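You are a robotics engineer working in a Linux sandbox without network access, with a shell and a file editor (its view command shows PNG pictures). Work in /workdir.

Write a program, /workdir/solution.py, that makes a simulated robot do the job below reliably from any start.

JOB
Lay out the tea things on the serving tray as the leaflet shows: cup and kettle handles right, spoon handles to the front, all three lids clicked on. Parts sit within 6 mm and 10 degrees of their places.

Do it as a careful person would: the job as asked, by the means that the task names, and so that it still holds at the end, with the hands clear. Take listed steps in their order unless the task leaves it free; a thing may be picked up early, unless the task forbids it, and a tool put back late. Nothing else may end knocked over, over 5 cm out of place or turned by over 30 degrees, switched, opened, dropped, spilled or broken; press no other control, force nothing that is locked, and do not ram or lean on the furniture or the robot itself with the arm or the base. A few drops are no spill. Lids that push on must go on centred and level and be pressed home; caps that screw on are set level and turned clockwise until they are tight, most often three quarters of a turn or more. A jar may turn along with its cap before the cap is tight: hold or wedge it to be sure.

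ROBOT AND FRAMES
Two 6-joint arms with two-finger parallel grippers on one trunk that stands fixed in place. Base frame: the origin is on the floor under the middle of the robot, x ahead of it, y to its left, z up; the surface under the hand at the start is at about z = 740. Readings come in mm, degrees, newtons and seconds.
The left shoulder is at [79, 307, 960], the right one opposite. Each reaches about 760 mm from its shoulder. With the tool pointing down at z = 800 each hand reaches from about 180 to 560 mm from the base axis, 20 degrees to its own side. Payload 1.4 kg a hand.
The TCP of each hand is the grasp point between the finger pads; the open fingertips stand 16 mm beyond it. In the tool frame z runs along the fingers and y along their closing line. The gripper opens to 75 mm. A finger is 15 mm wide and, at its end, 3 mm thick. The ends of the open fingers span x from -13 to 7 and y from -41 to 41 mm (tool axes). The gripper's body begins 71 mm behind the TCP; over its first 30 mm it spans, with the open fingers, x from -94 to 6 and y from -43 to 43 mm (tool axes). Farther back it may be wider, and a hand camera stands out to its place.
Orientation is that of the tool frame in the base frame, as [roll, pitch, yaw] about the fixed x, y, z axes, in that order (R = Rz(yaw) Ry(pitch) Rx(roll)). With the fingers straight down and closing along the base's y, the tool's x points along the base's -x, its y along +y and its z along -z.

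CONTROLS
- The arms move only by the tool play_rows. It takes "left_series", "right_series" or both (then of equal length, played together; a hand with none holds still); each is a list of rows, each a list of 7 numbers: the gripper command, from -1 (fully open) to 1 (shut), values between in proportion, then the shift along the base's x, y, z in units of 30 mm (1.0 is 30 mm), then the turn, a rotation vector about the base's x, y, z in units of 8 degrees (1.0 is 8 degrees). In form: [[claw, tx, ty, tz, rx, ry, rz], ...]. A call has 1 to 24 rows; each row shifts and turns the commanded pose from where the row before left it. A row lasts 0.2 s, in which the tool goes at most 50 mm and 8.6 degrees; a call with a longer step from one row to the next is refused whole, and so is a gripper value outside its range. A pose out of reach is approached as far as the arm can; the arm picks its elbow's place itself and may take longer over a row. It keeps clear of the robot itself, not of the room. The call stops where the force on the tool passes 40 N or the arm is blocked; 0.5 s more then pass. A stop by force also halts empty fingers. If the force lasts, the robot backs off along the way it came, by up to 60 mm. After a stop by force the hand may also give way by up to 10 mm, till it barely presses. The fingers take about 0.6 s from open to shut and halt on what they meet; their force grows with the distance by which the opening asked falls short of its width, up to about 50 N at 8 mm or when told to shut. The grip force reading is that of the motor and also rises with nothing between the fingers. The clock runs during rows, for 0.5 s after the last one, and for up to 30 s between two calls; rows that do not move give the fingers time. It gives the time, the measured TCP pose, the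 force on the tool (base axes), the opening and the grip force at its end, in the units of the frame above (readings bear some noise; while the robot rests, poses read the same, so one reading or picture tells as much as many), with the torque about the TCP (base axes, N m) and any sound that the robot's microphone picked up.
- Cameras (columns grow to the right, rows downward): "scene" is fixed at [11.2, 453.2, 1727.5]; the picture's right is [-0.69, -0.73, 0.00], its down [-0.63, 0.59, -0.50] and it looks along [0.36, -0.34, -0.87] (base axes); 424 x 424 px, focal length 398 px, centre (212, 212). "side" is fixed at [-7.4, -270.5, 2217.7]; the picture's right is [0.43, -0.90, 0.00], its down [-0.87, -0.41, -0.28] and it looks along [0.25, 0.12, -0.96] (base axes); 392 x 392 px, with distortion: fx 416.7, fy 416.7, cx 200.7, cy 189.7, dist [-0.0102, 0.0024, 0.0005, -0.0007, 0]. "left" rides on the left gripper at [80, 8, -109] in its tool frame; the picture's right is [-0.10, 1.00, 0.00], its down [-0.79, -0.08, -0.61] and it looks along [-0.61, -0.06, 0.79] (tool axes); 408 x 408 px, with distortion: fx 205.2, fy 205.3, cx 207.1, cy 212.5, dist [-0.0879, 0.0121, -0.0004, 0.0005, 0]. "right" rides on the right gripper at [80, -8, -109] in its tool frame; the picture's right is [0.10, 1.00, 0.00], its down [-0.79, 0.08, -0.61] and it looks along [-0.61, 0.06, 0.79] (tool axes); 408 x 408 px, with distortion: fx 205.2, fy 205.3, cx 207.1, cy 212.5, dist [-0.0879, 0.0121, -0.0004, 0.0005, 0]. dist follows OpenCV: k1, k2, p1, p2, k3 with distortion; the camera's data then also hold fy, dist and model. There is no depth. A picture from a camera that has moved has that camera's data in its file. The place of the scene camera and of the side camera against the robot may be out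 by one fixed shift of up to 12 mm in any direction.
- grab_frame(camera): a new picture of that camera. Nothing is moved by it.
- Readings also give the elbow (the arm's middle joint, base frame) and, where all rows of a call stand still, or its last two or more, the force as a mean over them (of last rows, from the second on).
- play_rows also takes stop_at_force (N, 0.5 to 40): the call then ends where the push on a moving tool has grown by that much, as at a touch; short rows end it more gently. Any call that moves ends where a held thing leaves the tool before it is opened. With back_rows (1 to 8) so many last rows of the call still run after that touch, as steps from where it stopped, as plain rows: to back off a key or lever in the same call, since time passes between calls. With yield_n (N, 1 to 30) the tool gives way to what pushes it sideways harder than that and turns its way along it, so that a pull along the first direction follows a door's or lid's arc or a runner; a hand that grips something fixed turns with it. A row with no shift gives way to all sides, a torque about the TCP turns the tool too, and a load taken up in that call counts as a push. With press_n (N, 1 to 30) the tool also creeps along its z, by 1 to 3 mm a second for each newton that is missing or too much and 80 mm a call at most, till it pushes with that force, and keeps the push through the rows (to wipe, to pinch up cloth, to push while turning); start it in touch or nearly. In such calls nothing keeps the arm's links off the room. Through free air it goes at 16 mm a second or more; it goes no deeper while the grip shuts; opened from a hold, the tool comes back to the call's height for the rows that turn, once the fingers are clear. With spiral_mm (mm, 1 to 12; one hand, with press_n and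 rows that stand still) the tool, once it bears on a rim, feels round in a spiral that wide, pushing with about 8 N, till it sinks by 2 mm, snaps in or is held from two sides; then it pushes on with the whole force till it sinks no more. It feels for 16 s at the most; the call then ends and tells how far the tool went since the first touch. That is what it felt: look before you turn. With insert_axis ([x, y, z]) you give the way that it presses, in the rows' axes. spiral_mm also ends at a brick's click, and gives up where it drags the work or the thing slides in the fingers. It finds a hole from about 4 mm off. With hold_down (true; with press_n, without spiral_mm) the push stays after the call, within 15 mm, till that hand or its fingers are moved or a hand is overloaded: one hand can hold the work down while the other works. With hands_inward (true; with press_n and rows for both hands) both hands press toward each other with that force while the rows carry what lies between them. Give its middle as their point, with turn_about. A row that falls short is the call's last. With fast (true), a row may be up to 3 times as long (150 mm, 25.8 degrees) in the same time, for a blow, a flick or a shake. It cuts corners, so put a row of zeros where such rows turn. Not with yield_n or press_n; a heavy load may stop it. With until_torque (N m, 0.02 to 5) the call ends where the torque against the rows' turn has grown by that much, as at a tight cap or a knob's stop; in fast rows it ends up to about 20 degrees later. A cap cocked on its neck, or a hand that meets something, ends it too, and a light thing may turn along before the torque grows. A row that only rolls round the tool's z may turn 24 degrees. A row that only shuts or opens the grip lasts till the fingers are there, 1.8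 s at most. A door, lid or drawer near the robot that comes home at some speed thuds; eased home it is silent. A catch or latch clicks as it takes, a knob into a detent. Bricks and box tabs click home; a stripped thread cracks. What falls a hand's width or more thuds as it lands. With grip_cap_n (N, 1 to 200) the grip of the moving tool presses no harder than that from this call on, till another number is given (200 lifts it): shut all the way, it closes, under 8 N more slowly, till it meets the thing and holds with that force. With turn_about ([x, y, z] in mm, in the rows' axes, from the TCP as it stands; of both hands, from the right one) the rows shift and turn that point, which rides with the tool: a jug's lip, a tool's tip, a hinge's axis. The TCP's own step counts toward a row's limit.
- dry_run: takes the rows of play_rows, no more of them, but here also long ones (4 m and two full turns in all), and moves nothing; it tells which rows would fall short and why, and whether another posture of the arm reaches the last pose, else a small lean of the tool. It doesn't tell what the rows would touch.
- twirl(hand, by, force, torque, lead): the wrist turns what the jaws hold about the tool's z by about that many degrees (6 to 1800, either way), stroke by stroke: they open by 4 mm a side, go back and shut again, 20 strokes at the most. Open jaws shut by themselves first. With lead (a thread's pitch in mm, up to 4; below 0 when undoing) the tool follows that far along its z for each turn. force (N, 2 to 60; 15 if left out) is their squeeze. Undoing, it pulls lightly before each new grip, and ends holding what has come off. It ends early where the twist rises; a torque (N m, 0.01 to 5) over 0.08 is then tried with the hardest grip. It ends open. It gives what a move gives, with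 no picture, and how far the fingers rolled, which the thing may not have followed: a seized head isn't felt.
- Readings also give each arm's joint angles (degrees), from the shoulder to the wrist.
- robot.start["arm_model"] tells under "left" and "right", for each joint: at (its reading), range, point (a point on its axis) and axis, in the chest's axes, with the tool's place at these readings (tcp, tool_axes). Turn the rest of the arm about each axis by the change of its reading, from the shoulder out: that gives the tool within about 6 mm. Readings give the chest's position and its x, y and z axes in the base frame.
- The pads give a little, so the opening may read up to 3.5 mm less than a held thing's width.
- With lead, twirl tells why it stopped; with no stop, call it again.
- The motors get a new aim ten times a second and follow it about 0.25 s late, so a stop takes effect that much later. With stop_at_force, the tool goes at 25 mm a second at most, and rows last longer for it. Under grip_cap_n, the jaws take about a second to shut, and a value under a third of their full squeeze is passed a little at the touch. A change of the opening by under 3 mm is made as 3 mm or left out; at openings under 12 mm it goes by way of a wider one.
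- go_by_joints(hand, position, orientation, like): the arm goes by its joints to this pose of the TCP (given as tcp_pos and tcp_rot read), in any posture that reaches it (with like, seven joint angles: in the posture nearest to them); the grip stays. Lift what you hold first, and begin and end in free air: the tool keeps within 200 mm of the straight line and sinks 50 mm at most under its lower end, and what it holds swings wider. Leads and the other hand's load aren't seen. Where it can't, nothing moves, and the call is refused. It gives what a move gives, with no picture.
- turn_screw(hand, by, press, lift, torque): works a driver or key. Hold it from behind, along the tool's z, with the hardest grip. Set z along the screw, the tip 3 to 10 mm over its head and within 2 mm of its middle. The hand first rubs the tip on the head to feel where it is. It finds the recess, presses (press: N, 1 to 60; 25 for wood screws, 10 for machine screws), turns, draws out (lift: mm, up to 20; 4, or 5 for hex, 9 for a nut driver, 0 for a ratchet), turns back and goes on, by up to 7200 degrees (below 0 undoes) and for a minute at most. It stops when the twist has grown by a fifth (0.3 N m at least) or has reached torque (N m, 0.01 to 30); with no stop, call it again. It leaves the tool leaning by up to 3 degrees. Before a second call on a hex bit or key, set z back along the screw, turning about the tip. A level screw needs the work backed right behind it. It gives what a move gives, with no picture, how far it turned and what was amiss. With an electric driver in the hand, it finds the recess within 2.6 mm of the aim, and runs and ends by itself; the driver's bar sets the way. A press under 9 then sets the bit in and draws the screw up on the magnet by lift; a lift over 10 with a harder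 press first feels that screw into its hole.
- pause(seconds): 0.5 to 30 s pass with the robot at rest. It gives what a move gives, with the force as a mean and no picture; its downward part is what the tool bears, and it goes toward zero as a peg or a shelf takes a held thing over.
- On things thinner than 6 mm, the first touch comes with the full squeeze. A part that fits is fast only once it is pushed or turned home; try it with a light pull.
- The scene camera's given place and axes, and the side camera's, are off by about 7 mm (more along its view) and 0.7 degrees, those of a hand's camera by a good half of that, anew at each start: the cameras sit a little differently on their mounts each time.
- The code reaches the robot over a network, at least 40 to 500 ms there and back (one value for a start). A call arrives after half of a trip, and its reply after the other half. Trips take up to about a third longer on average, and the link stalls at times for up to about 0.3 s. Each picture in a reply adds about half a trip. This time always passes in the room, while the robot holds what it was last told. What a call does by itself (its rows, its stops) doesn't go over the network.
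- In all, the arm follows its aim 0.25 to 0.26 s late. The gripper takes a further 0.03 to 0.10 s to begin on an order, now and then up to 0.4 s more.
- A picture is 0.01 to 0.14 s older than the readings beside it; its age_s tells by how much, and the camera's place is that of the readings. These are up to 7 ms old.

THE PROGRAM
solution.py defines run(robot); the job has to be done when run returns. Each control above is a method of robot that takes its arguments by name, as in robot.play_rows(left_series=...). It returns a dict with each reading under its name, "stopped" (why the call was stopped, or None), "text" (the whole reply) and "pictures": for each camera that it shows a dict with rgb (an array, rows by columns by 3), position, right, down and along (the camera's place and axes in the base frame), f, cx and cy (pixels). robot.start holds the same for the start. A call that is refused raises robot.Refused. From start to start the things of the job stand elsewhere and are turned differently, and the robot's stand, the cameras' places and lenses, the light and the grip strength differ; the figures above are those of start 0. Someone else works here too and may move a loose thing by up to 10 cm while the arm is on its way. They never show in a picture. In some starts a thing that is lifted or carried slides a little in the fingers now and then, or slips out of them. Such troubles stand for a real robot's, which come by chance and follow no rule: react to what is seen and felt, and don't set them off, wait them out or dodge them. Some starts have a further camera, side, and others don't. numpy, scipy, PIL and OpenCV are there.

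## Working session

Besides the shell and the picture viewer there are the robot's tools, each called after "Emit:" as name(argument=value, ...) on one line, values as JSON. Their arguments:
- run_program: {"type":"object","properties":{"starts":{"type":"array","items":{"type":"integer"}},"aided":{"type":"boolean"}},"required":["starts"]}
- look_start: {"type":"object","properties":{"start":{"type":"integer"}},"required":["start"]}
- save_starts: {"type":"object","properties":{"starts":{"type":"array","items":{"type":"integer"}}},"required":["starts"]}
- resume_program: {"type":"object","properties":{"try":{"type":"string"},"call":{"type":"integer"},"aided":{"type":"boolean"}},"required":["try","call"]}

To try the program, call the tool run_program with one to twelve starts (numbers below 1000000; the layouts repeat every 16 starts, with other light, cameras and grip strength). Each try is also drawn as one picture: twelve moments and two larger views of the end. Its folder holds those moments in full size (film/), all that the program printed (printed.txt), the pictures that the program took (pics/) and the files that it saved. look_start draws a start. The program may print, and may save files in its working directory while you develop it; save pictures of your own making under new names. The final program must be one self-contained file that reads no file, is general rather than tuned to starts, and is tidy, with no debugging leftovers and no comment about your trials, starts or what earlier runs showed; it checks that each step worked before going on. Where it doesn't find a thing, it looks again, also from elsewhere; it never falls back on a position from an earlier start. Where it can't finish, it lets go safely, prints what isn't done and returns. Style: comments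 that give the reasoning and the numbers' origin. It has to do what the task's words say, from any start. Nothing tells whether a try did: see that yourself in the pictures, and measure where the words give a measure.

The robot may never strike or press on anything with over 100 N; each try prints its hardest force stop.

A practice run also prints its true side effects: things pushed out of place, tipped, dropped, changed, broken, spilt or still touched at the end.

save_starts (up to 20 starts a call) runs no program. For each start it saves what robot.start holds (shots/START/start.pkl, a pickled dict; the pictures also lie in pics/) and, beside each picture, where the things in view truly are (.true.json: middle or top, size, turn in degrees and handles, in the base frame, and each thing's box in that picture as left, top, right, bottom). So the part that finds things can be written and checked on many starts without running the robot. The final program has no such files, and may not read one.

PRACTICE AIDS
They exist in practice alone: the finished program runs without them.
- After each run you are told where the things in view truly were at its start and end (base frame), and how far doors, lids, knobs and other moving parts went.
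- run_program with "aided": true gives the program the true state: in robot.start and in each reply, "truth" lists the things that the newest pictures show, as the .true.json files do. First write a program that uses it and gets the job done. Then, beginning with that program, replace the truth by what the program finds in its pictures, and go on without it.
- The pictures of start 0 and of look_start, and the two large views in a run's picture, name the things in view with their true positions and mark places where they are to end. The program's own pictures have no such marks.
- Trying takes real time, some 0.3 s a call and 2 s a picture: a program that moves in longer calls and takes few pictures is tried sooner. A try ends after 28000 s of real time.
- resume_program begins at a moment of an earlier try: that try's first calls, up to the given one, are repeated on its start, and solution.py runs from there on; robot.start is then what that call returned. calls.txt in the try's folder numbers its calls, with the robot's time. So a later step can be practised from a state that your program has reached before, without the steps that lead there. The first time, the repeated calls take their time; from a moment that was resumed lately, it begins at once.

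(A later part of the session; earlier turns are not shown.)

```bash
cd /workdir && ls && wc -l src/*.py && cat src/p8_job.py
```

```text
bumps.py
cal0.pkl
cal1.pkl
dev.py
e1.py
e2.py
e3.py
e4.py
e5.py
e6.py
e7.py
ed.py
ev.py
ex1.py
ex10.py
ex2.py
ex3.py
ex4.py
ex5.py
ex6.py
ex7.py
ex8.py
ex9.py
fr.py
geo.py
kin.py
leaf.pkl
lg.sh
lib.py
mk.sh
mkdev.py
mv.py
pics
poses0.pkl
runs
s1.txt
s2.txt
sa.sh
shapes0.py
shots
show.py
sm.sh
smoke.py
solution.py
src
src_bak_a
src_bak_b
start0
t1.py
t10.py
t11.py
t12.py
t13.py
t14.py
t15.py
t16.py
t2.py
t20.py
t21.py
t22.py
t23.py
t24.py
t25.py
t26.py
t27.py
t28.py
t3.py
t30.py
t31.py
t32.py
t33.py
t34.py
t35.py
t36.py
t37.py
t38.py
t39.py
t4.py
t40.py
t41.py
t42.py
t43.py
t44.py
t45.py
t46.py
t47.py
t48.py
t49.py
t5.py
t50.py
t51.py
t52.py
t53.py
t54.py
t55.py
t56.py
t57.py
t58.py
t6.py
t60.py
t61.py
t62.py
t63.py
t64.py
t65.py
t66.py
t67.py
t68.py
t69.py
t7.py
t70.py
t71.py
t72.py
t8.py
t80.py
t81.py
t82.py
t83.py
t84.py
t9.py
up.py
v
x_s2.py
x_s3.py
x_s4.py
x_s5.py
x_settle.py
   165 src/p1_kin.py
   448 src/p2_arm.py
   129 src/p3_tray.py
   132 src/p4_mesh.py
   267 src/p5_parts.py
   301 src/p6_see.py
   183 src/p7_plan.py
   827 src/p8_job.py
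  2452 total


# ----------------------------------------------------------------------------------------------
# The job
# ----------------------------------------------------------------------------------------------


# The leaflet's steps 2 to 6, in its order. For each place: what goes there, what that rests on, the
# height of its foot on that, and the height of the edge that it has to be lowered past.
PLAN = {
    "stand": ("stand", "tray", TRAY_FLOOR, RIB_TOP),
    "tea": ("tea tub", "tray", TRAY_FLOOR, RIB_TOP),
    "sugar": ("sugar tub", "tray", TRAY_FLOOR, RIB_TOP),
    "kettle": ("kettle", "tray", TRAY_FLOOR, RIB_TOP),
    "sugar pack": ("sugar pack", "sugar", 4, 40),
    "tea pack": ("tea pack", "tea", 4, 40),
    "napkins": ("napkin pack", "stand", 8, 56),
    "sugar lid": ("sugar lid", "sugar", 33, 40),
    "tea lid": ("tea lid", "tea", 33, 40),
    "kettle lid": ("kettle lid", "kettle", 128, 132),
    "right saucer": ("saucer", "tray", TRAY_FLOOR, RIB_TOP),
    "left saucer": ("saucer", "tray", TRAY_FLOOR, RIB_TOP),
    "coaster": ("coaster", "tray", TRAY_FLOOR, RIB_TOP),
    "sweet": ("sweet", "tray", TRAY_FLOOR, RIB_TOP),
    "left spoon": ("spoon", "tray", TRAY_FLOOR, RIB_TOP),
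    "right spoon": ("spoon", "tray", TRAY_FLOOR, RIB_TOP),
    "glass": ("glass", "coaster", 6, 13),
    "left cup": ("cup", "left saucer", 5, 9),
    "right cup": ("cup", "right saucer", 5, 9),
}
LIDS = "sugar lid", "tea lid", "kettle lid"
PACKS = "sugar pack", "tea pack"
# The plainest things first: each that is found rules out a spot for the rest.
SEARCH_ORDER = ("basket", "kettle", "napkin pack", "glass", "saucer", "cup", "coaster", "kettle lid",
                "tea lid", "sugar lid", "tea pack", "sugar pack", "tea tub", "sugar tub", "stand",
                "sweet", "spoon")
# Where each arm looks round, from the tray's middle.
ROUNDS = {"left": [(230, 40), (230, 200), (150, 380), (40, 460), (-30, 380)],
          "right": [(-90, -520), (-90, -340), (60, -330), (60, -520), (220, -550), (350, -500),
                    (370, -320), (220, -350), (230, -150), (230, 0)]}
HOVER = 45.0             # the hand looks from this far above a grasp
# How far poses may be off, along and about x, y and z: that of a thing that was seen before, of one
# that has just been set down, and that of the arm itself.
STANDING = np.array([4, 4, 1.0, 0.3, 0.3, 5])
SET_DOWN = np.array([5, 5, 2.0, 2.5, 2.5, 6])
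FALLEN = np.array([6, 6, 4.0, 6, 6, 8])
SEATED = np.array([1.5, 1.5, 0.7, 0.5, 0.5, 3])
DRIFT = np.array([2, 2, 1.0, 0.15, 0.15, 0.3])
# The same for a thing in the jaws, in the axes of in_hand: just taken, since then, and if it slides.
TAKEN = np.array([1.5, 0.7, 1.0, 1.5, 1.5, 3])
KEPT = np.array([0.5, 0.3, 0.5, 0.5, 0.7, 0.7])
SLID = np.array([5, 1, 5, 4, 6, 3])
SEEN = 0.17              # the least score at which a thing is taken to be there
NEAR, SQUARE = 3.8, 6.0  # the job's 6 mm and 10 degrees, less what one picture may be off by


def beneath(place):
    """The places that have to be filled before this one, as it rests on them or shuts them in."""
    host, earlier = PLAN[place][1], list(PLAN)[:list(PLAN).index(place)]
    return [other for other in earlier if host != "tray" and host in (other, PLAN[other][1])]


class Lost(Exception):
    """A step can't be done."""


class Move:
    """One carry: an arm, its grasp in the thing's frame, and the aims that the thing may be taken
    to, each with what speaks against the rest of the way from there (the first is its place,
    if it is meant for one)."""

    def __init__(self, arm, thing, grasp, side, place, aims):
        self.arm, self.thing, self.kind, self.place, self.aims = arm, thing, thing.kind, place, aims
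        self.open, self.shut = self.kind.opens[grasp, side], self.kind.shuts[grasp, side]
        self.width, self.opening = self.kind.widths[grasp], self.kind.openings[grasp]
        self.origin = thing.pose     # where it is taken from
        self.held = None             # its pose in the tool's frame, while it is in the jaws
        self.level = False           # whether the hand is to turn so that it comes down level
        self.target = thing.pose @ self.open     # where the hand is headed

    @property
    def carried(self):
        return None if self.held is None else apply(self.held, self.kind.bulk)

    def touch_down(self, aim):
        """The hand's pose at which the held thing touches down for the pose aim.

        A leaning thing lands on its lowest point, and then falls flat about that point."""
        hand = aim @ (inv(self.held) if self.level else self.shut)
        if self.kind.period:
            hand = turn(2, yaw_of(aim) - yaw_of(hand @ self.held)) @ hand
        pose = hand @ self.held
        lowest = self.kind.skin[(self.kind.skin @ pose[2, :3]).argmin()]
        low = -unit(pose[2, :2]) * min(tilt_of(pose) / 8, 1) * norm(lowest[:2])
        return shift(*aim[:3, 3] + upright(pose)[:3, :2] @ low - apply(pose, (*low, lowest[2]))) @ hand

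    def gripped(self):
        return self.arm.claw > 0.9 and max(self.width - 6, 1) < self.arm.gap < self.width * 1.5 + 10


class Job:
    def __init__(self, robot):
        self.robot = robot
        self.arms = {hand: Arm(robot, hand) for hand in HANDS}
        self.kinds = make_kinds()
        # Only where to look first: the tray lies before the robot, its front toward it.
        self.tray = Thing(self.kinds["tray"], stood(335, 50, TABLE, -90))
        self.things = []
        self.board = self.kinds["board"].shape, np.eye(4)
        self.surveyed = False
        self.out = None          # the arm that is away from its rest
        self.reasons = {}        # why places were given up
        self.move = None         # the carry that has been begun and not ended

    def terrain(self, *without):
        def unknown(x, y):
            local = apply(inv(self.tray.pose), np.stack([x, y, x], -1))
            return (abs(local[..., :2]) > (230, 165)).any(-1) | (self.tray not in self.things)
        return Terrain([t for t in self.things if t not in without], None if self.surveyed else unknown)

    def travel(self, arm, goal, terrain, gap=OPEN, carried=None, rest=3):
        if self.out not in (arm, None):
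            self.park(self.out, terrain)
        self.out = arm
        arm.sync()
        legs = route(arm, terrain, goal, max(gap, arm.gap), carried)
        if carried is None:
            if gap > arm.gap + 2 and terrain.room(arm, legs[0], gap)[0].min() < 5:
                # The fingers may open only once they are up and clear.
                arm.follow(legs.pop(0), speed=75, rest=0)
            arm.follow(*legs, speed=75, rest=rest, claw=1 - 2 * gap / OPEN)
        else:
            arm.follow(*legs, speed=40, rest=rest)

    def park(self, arm, terrain):
        side = np.sign(BASE[arm.hand][1])
        self.out = None
        self.travel(arm, shift(300, side * 440, 1010) @ tool(side * 30, 18), terrain, rest=0)
        self.out = None

    # -- getting to know the arms and the table

    def calibrate(self):
        """Let each camera see the tray's outlines from postures as unlike as possible."""
        sightings, views = [], []
        self.park(self.arms["left"], self.terrain())
        for arm in self.arms.values():
            tried = []
            while sum(s[0] is arm for s in sightings) < 12 and len(tried) < 20:
                terrain, known = self.terrain(), any(s[0] is arm for s in sightings)
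                aside = (70 * np.cos(2.4 * len(tried)), 40 * np.sin(2.4 * len(tried)), 0)
                poses, q, steep = viewpoints(arm, terrain, apply(self.tray.pose, aside),
                                             (200, 260, 330) if known else (330,))
                if known:
                    choice = norm((q[:, None] - tried) * (2, 2, 1.5, 1, 1.3, 0.6)).min(1).argmax()
                else:
                    choice = (steep - abs(q[:, 5]) / 500).argmax()
                tried.append(q[choice])
                with suppress(Blocked):
                    self.travel(arm, poses[choice], terrain)
                view = arm.look()
                views.append(view)
                seen = camera_from_tray(view, self.tray.pose, *(
                    (30, 6) if known else (60, 9) if sightings else (160, 24)))
                if seen is None:
                    continue
                if not sightings:
                    T = view.pose @ inv(seen[0])
                    self.tray.pose = stood(*T[:2, 3], TABLE, yaw_of(T))
                    self.things.append(self.tray)
                sightings.append((arm, view.state, *seen))
                self.tray.pose, _ = calibrate(sightings, self.tray.pose)
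        if not sightings:
            raise Lost("the tray is not to be seen")
        # That leaves open, by a centimetre, how far off the table is; the robot's board tells.
        for view in views:
            view.pose = view.arm.true_from(view.state) @ view.arm.mount()
        pose, score, _ = fit([self.board], views, [], (15, 1, 1, 0.1, 0.1, 0.1), shift(BOARD_FRONT, 0, BOARD_TOP),
                             window((24, 1.5), *[None] * 5))
        off = pose[0, 3] * (score > 0.15)
        self.tray.pose = shift(-off) @ self.tray.pose
        for arm in self.arms.values():
            arm.errors[12] -= off

    def look_round(self, arm, targets, distances):
        """A picture of each target, from as steeply above as the arm can."""
        terrain, views = self.terrain(), []
        for target in targets:
            poses, q, steep = viewpoints(arm, terrain, np.array([*target, TABLE]), distances)
            if len(q):
                with suppress(Blocked):
                    self.travel(arm, poses[(steep - norm(q - arm.q) / 1200).argmax()], terrain)
                    views.append(arm.look())
        return views

    def ground(self, xy):
        """The height of what a thing would stand on there."""
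        for thing in self.things:
            if thing.kind.name in ("tray", "basket") and thing.covers(np.array([*xy, TABLE])):
                return TABLE + (TRAY_FLOOR if thing is self.tray else 4)
        return TABLE

    def find_leaflet(self, views):
        """It stands square to the table, some 300 mm behind the tray's middle."""
        kind, (x, y) = self.kinds["leaflet"], self.tray.pose[:2, 3]
        near = best_views(views, np.array([x + 340, y, TABLE + 60]))
        fits = [fit([(kind.shape, stood(x + dx, y + dy, TABLE, -90))], near, [], (20, 20, 1, 0.2, 0.2, 2),
                    window=window((18, 3), (21, 3), None, None, None, (3, 1.5)))
                for dx in (285, 320) for dy in range(-90, 151, 30)]
        self.things.append(Thing(kind, best_fit(fits)[0]))

    def missing(self, name):
        return self.kinds[name].count - sum(thing.kind.name == name for thing in self.things)

    def find_missing(self, views):
        for name in filter(self.missing, SEARCH_ORDER):
            taken = [thing for thing in self.things if thing.kind.name != "basket"]
            found = find(self.kinds[name], views, (500, 0), (360, 700), self.ground, self.others(), taken)
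            self.things += [thing for score, thing in found[:self.missing(name)] if score > SEEN]

    def survey(self):
        """Look over the whole table, and again from other places while things are missing."""
        views = []
        for aside in ((0, 0), (45, 70), (-45, -70)):
            for hand in ("left", "right"):
                views += self.look_round(self.arms[hand], self.tray.pose[:2, 3] + ROUNDS[hand] + aside,
                                         (300, 350, 400, 460))
            if self.missing("leaflet"):
                self.find_leaflet(views)
            self.find_missing(views)
            if not any(map(self.missing, SEARCH_ORDER)):
                break
        self.surveyed = True

    # -- planning

    def at(self, place):
        return self.tray if place == "tray" else next(t for t in self.things if t.place == place)

    def seats(self, place):
        """Where the leaflet has the thing of this place: over its outline on the tray, and on its host."""
        name, host, foot, _ = PLAN[place]
        outline = self.tray.pose @ shift(*{**RINGS, **FRAMES}[place if host == "tray" else host][:2])
        T = (outline if host == "tray" else self.at(host).pose) @ shift(z=foot)
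        if name in ("cup", "glass"):
            T = stood(*T[:3, 3], yaw_of(outline))
        return shift(*outline[:2, 3] - T[:2, 3]) @ T, T

    def goal(self, place):
        """Halfway between the two, along those axes in which the host leaves the thing room."""
        outline, T = self.seats(place)
        room = {"cup": (1, 1, 0), "glass": (1, 1, 0), "napkin pack": (1, 0, 0)}.get(
            PLAN[place][0], (0.5, 1, 0) if place in PACKS else (0, 0, 0))
        return T @ shift(*apply(inv(T), outline[:3, 3]) * room / 2)

    def stagings(self, kind, terrain):
        """Poses, well spread, in which a thing can stand for a while on bare table or tray."""
        right = min(t.pose[1, 3] for t in self.things)
        spots = np.array(list(itertools.product(range(230, 620, 12), np.arange(
            right + 20, self.tray.pose[1, 3] + 200, 12))))
        ground = np.array([self.ground(xy) for xy in spots])
        points, poses = kind.shape.surface(12), []
        for yaw in np.arange(0, kind.period or 1, 30) + yaw_of(self.tray.pose):
            placed = np.c_[spots, ground][:, None] + apply(turn(2, yaw), points)
            near = terrain.near[terrain.cells(placed)]
            # The foot needs 5 mm of flat ground around it; more room is the better.
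            clear = (near < np.maximum(ground[:, None] + 1, placed[..., 2] - 4)[..., None]).all(1)
            room = clear.sum(1) * clear[:, 2]
            while room.max() > 0:
                k = room.argmax()
                poses.append(stood(*spots[k], ground[k], yaw))
                room[norm(spots - spots[k]) < (110 if kind.period else 60)] = 0
< truncated lines 410-665 >
...y), speed=7, rest=1, touch=True)
        arm.settle(grasp, 1.6, height=0.8, tries=4, touch=True)
        before = arm.pose
        if before[2, 3] - grasp[2, 3] > np.clip(rise / 2, 4.5, 8):
            raise Blocked("the fingers have come down on something")
        arm.grip(0, 6, grip_cap_n=kind.squeeze)
        if not move.gripped():
            raise Blocked("the jaws missed it")
        spread = TAKEN
        if kind.entry:
            move.held = hanging(inv(pose) @ before)
        else:
            # The jaws have centred the thing, and have turned it some way into line with them.
            middle, skew = apply(move.shut, (-3, 0, 8)), wrap(yaw_of(move.open) - yaw_of(move.shut))
            held = inv(arm.pose) @ pose
            move.held = shift(y=-apply(held, middle)[1]) @ held @ about(middle, turn(2, 0.7 * skew))
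            spread = TAKEN + abs(skew) * np.array([0.12, 0, 0, 0, 0, 0.25])
        move.origin = pose @ move.open @ inv(move.shut)
        arm.load = kind.weight
        self.back_off(move)
        if not move.gripped():
            raise Blocked("it slipped out")
        if self.in_hand(move, arm.look(), spread) and not kind.entry:
            # It has swung in this grasp, and might do so again in any like it.
            kind.costs = kind.costs + 3 * (norm(kind.shuts[..., :3, 3] - move.shut[:3, 3]).min(1) < 8)
        if not kind.entry:
            move.width = max(move.width, arm.gap)
        return True

    def lower(self, move, view, host, aim, rise, drop):
        """From over the aim, which is given in the frame of the thing host: line the held thing up
        with it, and lower it. Gives the aim as the arm has it, and how much too high the thing stays."""
        arm, point = move.arm, move.held[:3, 3]
        drift = self.square_up(view, host.pose @ aim, move.thing)
        if host is not self.tray:
            # The host was seen better before, with nothing in the hand to hide it.
            pose = self.spot(host, [view], SEATED, 3.0)
            if pose is not None and norm(between(host.pose, pose)[:2]) < 3.5:
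                host.pose = pose
        aim = drift @ host.pose @ aim
        if move.kind.entry:
            # Let go, a leaning saucer slides down the finger by some 4 mm.
            aim = shift(*-11 * (aim @ move.shut @ move.held)[:2, 2]) @ aim
        pose = move.touch_down(aim)
        way = self.reach_for(arm, pose, rise + 4, point)
        if rise > 15:
            # On a long way down the joints stray again.
            again = shift(z=0 if drop else 4) @ pose
            arm.follow(line(arm, arm.pose, again, 6), speed=7, rest=1, touch=True)
            arm.settle(again, 1.0, point, tries=3, touch=True)
        if not drop:
            # Aimed a little low, and then left to its weight, the thing is sure to come down.
            arm.follow(line(arm, arm.pose, shift(z=-1.5) @ pose, 6), speed=7, rest=1, touch=True)
            arm.unload()
        elif rise <= 15:
            arm.follow(way, speed=7, rest=1, touch=True)
        return aim, arm.pose[2, 3] - pose[2, 3]

    def put(self, move, misses=()):
        """Set the held thing down at the best of its aims, and see how it stands. Gives whether that
        was the place. misses: the hand's pose and how far off the thing stood, at earlier goes."""
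        arm, thing, kind, place, landings = move.arm, move.thing, move.kind, move.place, 0
        for _ in range(14):
            aim, final = self.destination(move)
            _, host, foot, mouth = PLAN[place] if final else (None, "tray", 0, 3)
            host, drop, lid = self.at(host), kind.drop * final, final and place in LIDS
            rise, terrain, move.target = max(mouth - foot - drop, 0), self.terrain(thing), move.touch_down(aim)
            self.travel(arm, hover(arm, terrain, move.target, rise + 22, arm.gap, move.carried), terrain,
                        arm.gap, move.carried)
            view = arm.look()
            if not move.gripped():
                raise Blocked("it slipped out")
            if self.in_hand(move, view, KEPT):
                continue
            # A miss is likely to come again if the hand is turned as it was then. What keeps landing
            # on an edge is tried 2 mm to one side.
            aside = (landings > 1) * 2 * np.array([np.cos(2.4 * landings), np.sin(2.4 * landings)])
            aside -= final * sum(miss / 2 for pose, miss in misses if norm(between(pose, move.target)[3:]) < 25)
            reached, high = self.lower(move, view, host, inv(host.pose) @ shift(*aside) @ aim, rise, drop)
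            landings += 1
            if lid:
                before = arm.pose[2, 3]
                arm.press()
                high += arm.pose[2, 3] - before
            # Only a thing that has caught on an edge of its place is lifted off for another go.
            if arm.snapped or high < (2.5 if lid else 4.5) or kind.entry or not final or landings > 3:
                break
            arm.load = kind.weight
            self.back_off(move, rise + 22 - high)
        else:
            raise Blocked("it keeps sliding in the jaws")
        thing.pose = shift(z=-drop) @ reached
        self.let_go(move, reached, loosened(move.width) if final else move.opening)
        self.inspect(arm, thing, closely=final)
        return final

    def let_go(self, move, aim, opening):
        arm, kind = move.arm, move.kind
        if kind.entry:
            # The saucer's far side is down already; the lower finger lets the rest down.
            pose, leaning = arm.pose, arm.pose @ move.held
            rim = unit(apply(inv(move.held), (-3, 0, 0)) * (1, 1, 0)) * SAUCER_RIM[0] + (0, 0, SAUCER_RIM[1])
            flat = stood(*aim[:3, 3], yaw_of(leaning))
            way = apply(flat, rim) - apply(leaning, rim) + pad_normal(pose) * (opening - move.width) / 2
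        move.held = None
        arm.grip(opening)
        if arm.gap < opening - 4:
            # The fingers bear on something from inside, and would lift it.
            arm.grip(arm.gap - 1.5)
        if kind.entry:
            arm.follow(line(arm, arm.pose, shift(*way) @ pose, 4), speed=5, touch=True)
        self.back_off(move)

    def press_home(self, lid):
        """Push on the middle of a lid with the shut fingertips. Gives whether it has snapped on.

        Pressed while it is held off its middle, a lid goes down at one end only."""
        poses, costs = pokes()
        poses, arms = shift(*apply(lid.pose, (0, 0, lid.kind.shape.high[2]))) @ poses, list(self.arms.values())
        costs = costs + np.array([rate(arm, self.terrain(lid), poses, 0) for arm in arms])
        if not np.isfinite(costs.min()):
            return False
        hand, k = np.unravel_index(costs.argmin(), costs.shape)
        arm, above = arms[hand], shift(z=30) @ poses[k]
        self.travel(arm, above, self.terrain(), 0)
        arm.snapped = False
        pose = self.square_up(arm.look(), lid.pose, lid) @ poses[k]
        try:
            self.reach_for(arm, pose, 5, (-3, 0, 16))
            arm.follow(line(arm, arm.pose, shift(z=-2) @ pose, 6), speed=7, rest=1, touch=True)
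            arm.press()
        finally:
            arm.follow(line(arm, arm.pose, above, 7), speed=14, rest=3)
        self.inspect(arm, lid, closely=True)
        return arm.snapped

    def recover(self, move):
        """After a carry has gone wrong: set the thing down if it is still held, else find it anew."""
        arm, thing, where = move.arm, move.thing, move.arm.pose[:3, 3]
        arm.troubles.append(np.nan_to_num(arm.solve(move.target)))
        if move.held is not None and move.gripped() and not arm.snapped:
            arm.load = move.kind.weight
            self.back_off(move, 25)
            rests = self.stagings(move.kind, self.terrain(thing))
            move.place, move.aims = None, [(move.origin, 0)] + [(pose, 1) for pose in rests]
            self.put(move)
            return
        if move.held is not None:
            thing.pose = stood(*where[:2], self.ground(where[:2]), yaw_of(thing.pose))
        arm.load, move.held = 0.0, None
        if arm.claw > 0.9 and arm.gap > 1.5:
            # Opened any wider, the fingers might sweep things away.
            arm.grip(loosened(arm.gap))
        self.back_off(move)
        self.look_for(thing, thing.middle)

    def tidy(self):
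        if self.move:
            self.recover(self.move)
            self.move = None

    def in_the_way(self, thing, place):
        """The things that stand on this one or on the place. A pack goes along with its tub."""
        there = Thing(thing.kind, self.goal(place))
        others = [t for t in self.things if t.kind.squeeze and t is not thing and t.place not in PACKS]
        return [t for t in others if thing.covers(t.middle) and t.pose[2, 3] > thing.pose[2, 3]
                or not t.place and there.covers(apply(t.pose, t.kind.bulk)).any()]

    def next_move(self, place):
        """The best first carry for any thing that could go to the place. It looks again if there is none."""
        name = PLAN[place][0]
        for _ in range(2):
            things = [thing for thing in self.things if thing.kind.name == name and not thing.place]
            options = []
            for thing in things:
                obstacles = self.in_the_way(thing, place)
                cost, move = self.choose(obstacles[0], None) if obstacles else self.choose(thing, place)
                options.append((cost + 20 * len(obstacles), move))
            move = min(options, key=lambda option: option[0], default=(np.inf, None))[1]
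            if move:
                return move
            for thing in things:
                self.look_for(thing, thing.middle)
            if not things:
                self.survey()
        raise Lost(f"the {name} is " + ("out of reach" if things else "not to be seen"))

    def lay(self, place):
        """Bring a thing to the place, carry by carry, until a picture shows that it sits there."""
        host, misses = PLAN[place][1], []
        for attempt in range(12):
            with suppress(Blocked):
                self.tidy()
                if not self.filled(host):
                    self.lay(host)
                self.move = move = self.next_move(place)
                final = self.take(move) and self.put(move, misses)
                self.move = None
                if not final or move.thing not in self.things:
                    continue
                sits = self.amiss(move.thing, place) < 1 + attempt / 20
                if place in LIDS:
                    sits = move.arm.snapped or sits and self.press_home(move.thing)
                if sits:
                    move.thing.place = place
                    return
                miss = move.thing.pose[:2, 3] - self.goal(place)[:2, 3]
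                if norm(miss) < 12:
                    misses.append((move.target, miss))
                if host != "tray" and place not in LIDS:
                    self.check(self.at(host))
        raise Lost(f"the {PLAN[place][0]} won't sit")

    # -- the whole

    def filled(self, place):
        return place == "tray" or any(thing.place == place for thing in self.things)

    def check(self, thing):
        """Look closely at a thing that has been laid. Pushed out of its place, it loses it."""
        place = thing.place
        arm = self.arms["left" if thing.pose[1, 3] > self.tray.pose[1, 3] - 60 else "right"]
        if self.look_round(arm, [thing.middle[:2]], (230, 280, 340)):
            self.inspect(arm, thing, closely=True)
            kept = thing in self.things and self.filled(PLAN[place][1]) and self.amiss(thing, place) < 1.4
            thing.place = place if kept else None

    def review(self):
        """Look the tray over, and check each thing that doesn't seem to be in its place."""
        views = []
        for x, y in ((110, 70), (110, -70), (-110, -70), (-110, 70)):
            spot = self.tray.pose @ shift(x, y)
            for view in self.look_round(self.arms["right" if x > 0 else "left"], [spot[:2, 3]], (260, 300, 350)):
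                self.square_up(view, spot)
                views.append(view)
        for place in PLAN:
            # What lies under another thing is judged by that.
            hidden = any(place in beneath(above) for above in PLAN if self.filled(above))
            if self.filled(place) and self.filled(PLAN[place][1]) and not hidden:
                thing = self.at(place)
                near = best_views(views, thing.middle, 2)
                pose = self.spot(thing, near, SET_DOWN, 6, (10,)) if near else None
                if pose is None or self.amiss(Thing(thing.kind, pose), place) > 1.15:
                    self.check(thing)

    def lay_all(self):
        """The leaflet's steps in their order, with a look over the tray after steps 2, 5 and 6.

        What has gone wrong gets another go in the next round."""
        places = list(PLAN)
        for last in ("kettle", "right spoon", "right cup", "right cup"):
            todo = [place for place in places[:places.index(last) + 1] if not self.filled(place)]
            for place in todo:
                if all(map(self.filled, beneath(place))) and not self.filled(place):
                    try:
                        self.lay(place)
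                    except Lost as why:
                        self.reasons[place] = str(why)
            if todo:
                with suppress(Blocked):
                    self.tidy()
                    self.review()

    def finish(self):
        """Leave nothing in the jaws, and take the hands clear."""
        for _ in range(3):
            with suppress(Blocked):
                self.tidy()
        move = self.move
        if move and move.held is not None:
            # There was no way to a good spot: straight down onto whatever is below.
            arm, terrain = move.arm, self.terrain(move.thing)
            points = apply(arm.pose, move.carried)
            height = (points[:, 2] - terrain.top[terrain.cells(points)]).min()
            with suppress(Blocked):
                arm.follow(line(arm, arm.pose, shift(z=-height) @ arm.pose, 6), speed=7, touch=True)
            arm.load, move.held = 0.0, None
            with suppress(Blocked):
                arm.grip(move.opening)
                self.back_off(move)
        for arm in self.arms.values():
            with suppress(Blocked):
                self.park(arm, self.terrain())


def run(robot):
    job = Job(robot)
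    try:
        job.calibrate()
        job.survey()
        job.lay_all()
    except (Blocked, Lost) as why:
        print("Stopped:", why)
    finally:
        job.finish()
    undone = [place for place in PLAN if not job.filled(place)]
    for place in undone:
        print(f"Not done: the {PLAN[place][0]} ({place}):", job.reasons.get(place, "it isn't in its place"))
    if not undone:
        print("The tray is laid.")
```

```bash
cd /workdir && sed -n 236,500p src/p8_job.py
```

```text
    def at(self, place):
        return self.tray if place == "tray" else next(t for t in self.things if t.place == place)

    def seats(self, place):
        """Where the leaflet has the thing of this place: over its outline on the tray, and on its host."""
        name, host, foot, _ = PLAN[place]
        outline = self.tray.pose @ shift(*{**RINGS, **FRAMES}[place if host == "tray" else host][:2])
        T = (outline if host == "tray" else self.at(host).pose) @ shift(z=foot)
        if name in ("cup", "glass"):
            T = stood(*T[:3, 3], yaw_of(outline))
        return shift(*outline[:2, 3] - T[:2, 3]) @ T, T

    def goal(self, place):
        """Halfway between the two, along those axes in which the host leaves the thing room."""
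        outline, T = self.seats(place)
        room = {"cup": (1, 1, 0), "glass": (1, 1, 0), "napkin pack": (1, 0, 0)}.get(
            PLAN[place][0], (0.5, 1, 0) if place in PACKS else (0, 0, 0))
        return T @ shift(*apply(inv(T), outline[:3, 3]) * room / 2)

    def stagings(self, kind, terrain):
        """Poses, well spread, in which a thing can stand for a while on bare table or tray."""
        right = min(t.pose[1, 3] for t in self.things)
        spots = np.array(list(itertools.product(range(230, 620, 12), np.arange(
            right + 20, self.tray.pose[1, 3] + 200, 12))))
        ground = np.array([self.ground(xy) for xy in spots])
        points, poses = kind.shape.surface(12), []
        for yaw in np.arange(0, kind.period or 1, 30) + yaw_of(self.tray.pose):
            placed = np.c_[spots, ground][:, None] + apply(turn(2, yaw), points)
            near = terrain.near[terrain.cells(placed)]
            # The foot needs 5 mm of flat ground around it; more room is the better.
            clear = (near < np.maximum(ground[:, None] + 1, placed[..., 2] - 4)[..., None]).all(1)
            room = clear.sum(1) * clear[:, 2]
            while room.max() > 0:
                k = room.argmax()
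                poses.append(stood(*spots[k], ground[k], yaw))
                room[norm(spots - spots[k]) < (110 if kind.period else 60)] = 0
        return poses

    def choose(self, thing, place):
        """The first carry of the easiest way to the place: directly, or with rests for a new grasp.
        With no place, the thing is only to be set aside on the table."""
        kind, terrain, arms = thing.kind, self.terrain(thing), list(self.arms.values())
        plain = ~kind.skew

        def costs(pose, grasps, gaps, some):
            table = np.full((2, *grasps.shape[:2]), np.inf)
            table[:, some] = [rate(arm, terrain, pose @ grasps[some], gaps[some, None], kind.entry)
                              for arm in arms]
            return table + kind.costs[:, None] / 2

        def as_skew(table):
            # A skew grasp ends like the plain one that it is listed after.
            return table[:, np.maximum.accumulate(np.arange(len(plain)) * plain)]

        start = costs(thing.pose, kind.opens, kind.openings, np.ones_like(plain))
        start = np.where(kind.skew[:, None], start + kind.costs[:, None] / 2, start)
        aims = [shift(z=kind.drop) @ self.goal(place)] if place else []
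        # A hand that lies flatter than 42 degrees pushes a lid askew, so that it seldom snaps on.
        flat = 5 * (place in LIDS) * (kind.shuts[:, 0, 2, 2] > -0.74)
        ends = [as_skew(costs(pose, kind.shuts, kind.loose, plain)) + flat[:, None] for pose in aims]
        if not place or (start.min(2) + ends[0].min(2))[:, plain].min() > 6:
            rests = [pose for pose in self.stagings(kind, terrain) if place or pose[2, 3] == TABLE]
            aims += rests
            ends += [as_skew(costs(pose, kind.opens, kind.openings, plain)) for pose in rests]
        onward = np.zeros(len(aims))
        if place:
            least = np.array([table.min(2).ravel() for table in ends])
            hops = np.array([(row + least).min(1) for row in least]) + 3
            onward[1:] = hops[1:, 0]
            onward = np.minimum(onward, (hops + onward).min(1))
        # Close to its board, the robot refuses some moves that seem to have room.
        onward += [(k >= bool(place)) * max(BOARD_FRONT + 130 - pose[0, 3], 0) / 30 for k, pose in enumerate(aims)]
        total = np.array([start.min(2) + table.min(2) + rest for table, rest in zip(ends, onward)])
        if not np.isfinite(total).any():
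            return np.inf, None
        _, hand, grasp = np.unravel_index(total.argmin(), total.shape)
        onward[0] += flat[grasp]
        return total.min(), Move(arms[hand], thing, grasp, start[hand, grasp].argmin(), place,
                                 list(zip(aims, onward)))

    def destination(self, move):
        """The aim, turned as suits the arm, for the thing as it is now held; and if it is the place.

        A saucer always comes down leaning. Anything else that has slid too far for the hand to set
        it level is put down so as well, on the way, and taken anew."""
        place = move.place
        if place:
            move.aims[0] = shift(z=move.kind.drop) @ self.goal(place), move.aims[0][1]
        poses = np.array([pose for pose, _ in move.aims])[:, None] @ move.kind.turns
        gaps = np.full(len(poses), move.opening)
        gaps[:bool(place)] = loosened(move.width)
        cost = rate(move.arm, self.terrain(move.thing), poses[:, :, None] @ [move.shut, inv(move.held)],
                    gaps[:, None, None], move.kind.entry, lack=6.0)
        cost += np.array([onward for _, onward in move.aims])[:, None, None]
        lean = tilt_of(move.shut @ move.held)
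        if move.kind.entry:
            cost[..., 1] = np.inf
        else:
            cost[..., 0] += 1 + lean
            if place and lean > 4:
                cost[0, :, 0] = np.inf
        if not np.isfinite(cost.min()):
            raise Blocked("there is no room for the hand")
        k, spin, move.level = np.unravel_index(cost.argmin(), cost.shape)
        return poses[k, spin], bool(place) and k == 0

    # -- keeping track

    def others(self, *without):
        return [self.board] + [thing.body for thing in self.things if thing not in without]

    def on_tray(self):
        return [self.tray] + [thing for thing in self.things if thing.place]

    def square_up(self, view, near, *without):
        """Correct the view's pose so that the tray and what is on it show where they are known to be.

        Gives what is left of the arm's errors in this posture, close to the pose near."""
        scene = [thing for thing in self.on_tray() if thing not in without
                 and (thing is self.tray or norm(thing.pose[:2, 3] - near[:2, 3]) < 130)]

        def tried(spread, reach, step, turns):
            return fit([thing.body for thing in scene], [view], self.others(*scene), spread,
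                       shift(*near[:3, 3]), window((reach, step), (reach, step), None, None, None, turns))

        pose, score, count = tried(DRIFT, 4.5, 1.5, None)
        if count > 60 and score < 0.4:
            # A good fit finds 0.35 to 0.6 of the edges. The tray may have been pushed.
            pushed, better, _ = tried(DRIFT * (6, 6, 1, 1, 1, 7), 26, 2, (4, 1))
            if better > max(score + 0.08, 0.3):
                push = stood(*pushed[:2, 3], TABLE, yaw_of(pushed)) @ inv(self.tray.pose)
                for thing in self.on_tray():
                    thing.pose = push @ thing.pose
                pose, score = pushed, better
        drift = pose @ inv(self.tray.pose) if score > 0.2 and count > 20 else np.eye(4)
        view.pose, view.tcp = inv(drift) @ view.pose, inv(drift) @ view.tcp
        return drift

    def spot(self, thing, views, spread, reach=6.0, leans=(), needed=SEEN):
        """The thing's pose as the views show it, near where it should be; None if it isn't there.

        With leans it may be propped on an edge: they are tried all round, unless it fits well as it is."""
        kind, others = thing.kind, self.others(thing)

        def tried(pose, reach):
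            return fit([(kind.shape, pose)], views, others, spread, window=around(kind, reach, 3 * bool(leans)))

        pose, score, _ = tried(thing.pose, reach)
        if leans and score < 0.55:
            tips = [about(kind.shape.middle, turn(2, way) @ turn(1, lean) @ turn(2, -way))
                    for lean in leans for way in range(0, 360, 60)]
            propped, better, _ = best_fit(tried(thing.pose @ shift(z=3) @ tip, 12) for tip in tips)
            if better > 1.15 * score + 0.01:
                pose, score = propped, better
        return pose if score * (1 + likeness(kind.shape, pose, views, others)) / 2 > needed else None

    def second_view(self, arm, thing, first):
        """One view can't tell higher from farther off: this one is from 35 degrees aside, if it can be."""
        middle = apply(thing.pose, (0, 0, thing.kind.level))
        poses, q, steep = viewpoints(arm, self.terrain(), middle, (190, 240, 300))
        sights = (poses @ arm.mount())[:, :3, 3] - middle
        apart = np.degrees(np.arccos(unit(sights) @ unit(first.eye - middle)))
        hidden = self.terrain(thing).clearance(middle + unit(sights)[:, None] * np.arange(50, 190, 15)[:, None]) < 20
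        merit = apart.clip(0, 35) / 35 + 1.5 * steep - hidden.mean(1) - norm(sights) / 400 - norm(q - arm.q) / 500
        for choice in np.argsort(-merit)[:3]:
            with suppress(Blocked):
                self.travel(arm, poses[choice], self.terrain())
                break
        return arm.look()

    def inspect(self, arm, thing, closely):
        """See how a thing stands that has been set down, be it askew on an edge."""
        views = [arm.look()]
        if closely:
            views.append(self.second_view(arm, thing, views[0]))
        for view in views:
            self.square_up(view, thing.pose, thing)
        pose = self.spot(thing, views, SET_DOWN, 12, (10,)) if closely else self.spot(thing, views, STANDING, 12)
        if pose is None:
            self.look_for(thing, thing.middle)
        else:
            thing.pose = pose

    def confirm(self, thing):
        """Whether two close views bear out a thing that has been glimpsed; they tell its pose better."""
        arm = self.arms["left" if thing.pose[1, 3] > 60 else "right"]
        views = self.look_round(arm, [thing.middle[:2]], (200, 250, 320, 400))
        views += [self.second_view(arm, thing, view) for view in views]
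        pose = self.spot(thing, views, FALLEN, 6, (10, 22), 1.4 * SEEN) if views else None
        thing.pose = thing.pose if pose is None else pose
        return pose is not None

    def look_for(self, thing, last):
        """Find a thing that isn't where it was: near the point last, and then farther off."""
        thing.place, views, was = None, [], thing.pose
        for radius, count in ((70, 3), (170, 5), (300, 7)):
            for angle in np.arange(count) * 2 * np.pi / count:
                target = last[:2] + radius * np.array([np.cos(angle), np.sin(angle)])
                views += self.look_round(self.arms["left" if target[1] > 60 else "right"], [target],
                                         (280, 340, 400, 460))
            taken = [t for t in self.things if t.kind.name not in ("basket", "tray") and t is not thing]
            found = find(thing.kind, views, last[:2], (radius + 70,) * 2, self.ground,
                         self.others(thing), taken)
            for score, glimpse in found[:2]:
                thing.pose = glimpse.pose
                if score > 2.5 * SEEN or score > 0.7 * SEEN and self.confirm(thing):
                    return
                thing.pose = was
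        self.things.remove(thing)

    def in_hand(self, move, view, spread):
        """Find how the thing lies in the jaws: as expected, unless a slide explains the view better.
        Gives whether it has slid far.

        The axes are the level line in the pads, the closing line and the third, about upright."""
        across = view.tcp[:3, 1]
        level = unit(np.cross(across, (0, 0, 1)))
        frame = view.tcp @ shift(-3, 0, 8)
        frame[:3, :3] = np.c_[level, across, np.cross(level, across)]
        expected, others = view.tcp @ move.held, self.others(move.thing)

        def tried(pose, spread, reach):
            twists = window(*zip(reach, (1.5, 1.5, 1.5, 3, 3, 3)))
            return fit([(move.kind.shape, pose)], [view], others, spread, frame, twists[twists[:, 2] < 2])

        # A saucer droops from its rim; other things swing about the closing line. Nothing slides up.
        swings = turn(0, (-24, -12, 0, 12, 24)) if move.kind.entry else turn(1, (-14, 0, 14))
        steady, score, count = tried(expected, spread, 2 * spread)
        slid, better, _ = best_fit(tried(frame @ swing @ inv(frame) @ expected, SLID, (12, 1.5, 9, 6, 6, 3))
                                   for swing in swings)
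        move.thing.pose = slid if better - 1.1 * score > max(0.04, 6 / max(count, 1)) else steady
        move.held = inv(view.tcp) @ move.thing.pose
        return norm(between(expected, move.thing.pose)) > 5

    def amiss(self, thing, place):
        """How far the thing is from sitting in the place; up to 1 is good enough."""
        seats = self.seats(place)
        if place in LIDS + PACKS:
            # A pack that lies in its tub, or a lid that has snapped on, can't be placed any better.
            seats, slack = seats[1:], 2
        else:
            slack = 1
        return max(max(norm(off[:3, 3] * (1, 1, 0.7)) / NEAR, tilt_of(off) / SQUARE,
                       abs(wrap(yaw_of(off), thing.kind.period or 1)) / SQUARE)
                   for off in [inv(seat) @ thing.pose for seat in seats]) / slack

    # -- handling

    def reach_for(self, arm, pose, rise, point, entry=0.0):
        """Go down to the pose, settling on the way where nothing is touched yet: rise above it.

        The point of the tool is what has to go in exactly."""
        before = shift(z=rise) @ backed(pose, entry)
        arm.follow(line(arm, arm.pose, shift(z=7) @ before), speed=20, rest=1)
        arm.follow(line(arm, shift(z=7) @ before, before), speed=7, rest=1)
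        arm.settle(before, 0.9, point)
        return line(arm, before, pose, 6)

    def back_off(self, move, height=HOVER):
        """Go up from a grasp, the way the fingers came if they are empty, and out from the board.

        Where the robot is in its own way, the fingers go less far back, and farther out."""
        arm, holding = move.arm, move.held is not None
        for back, out in ((1, 0), (0.6, 0), (0.3, 8), (0, 20)):
```

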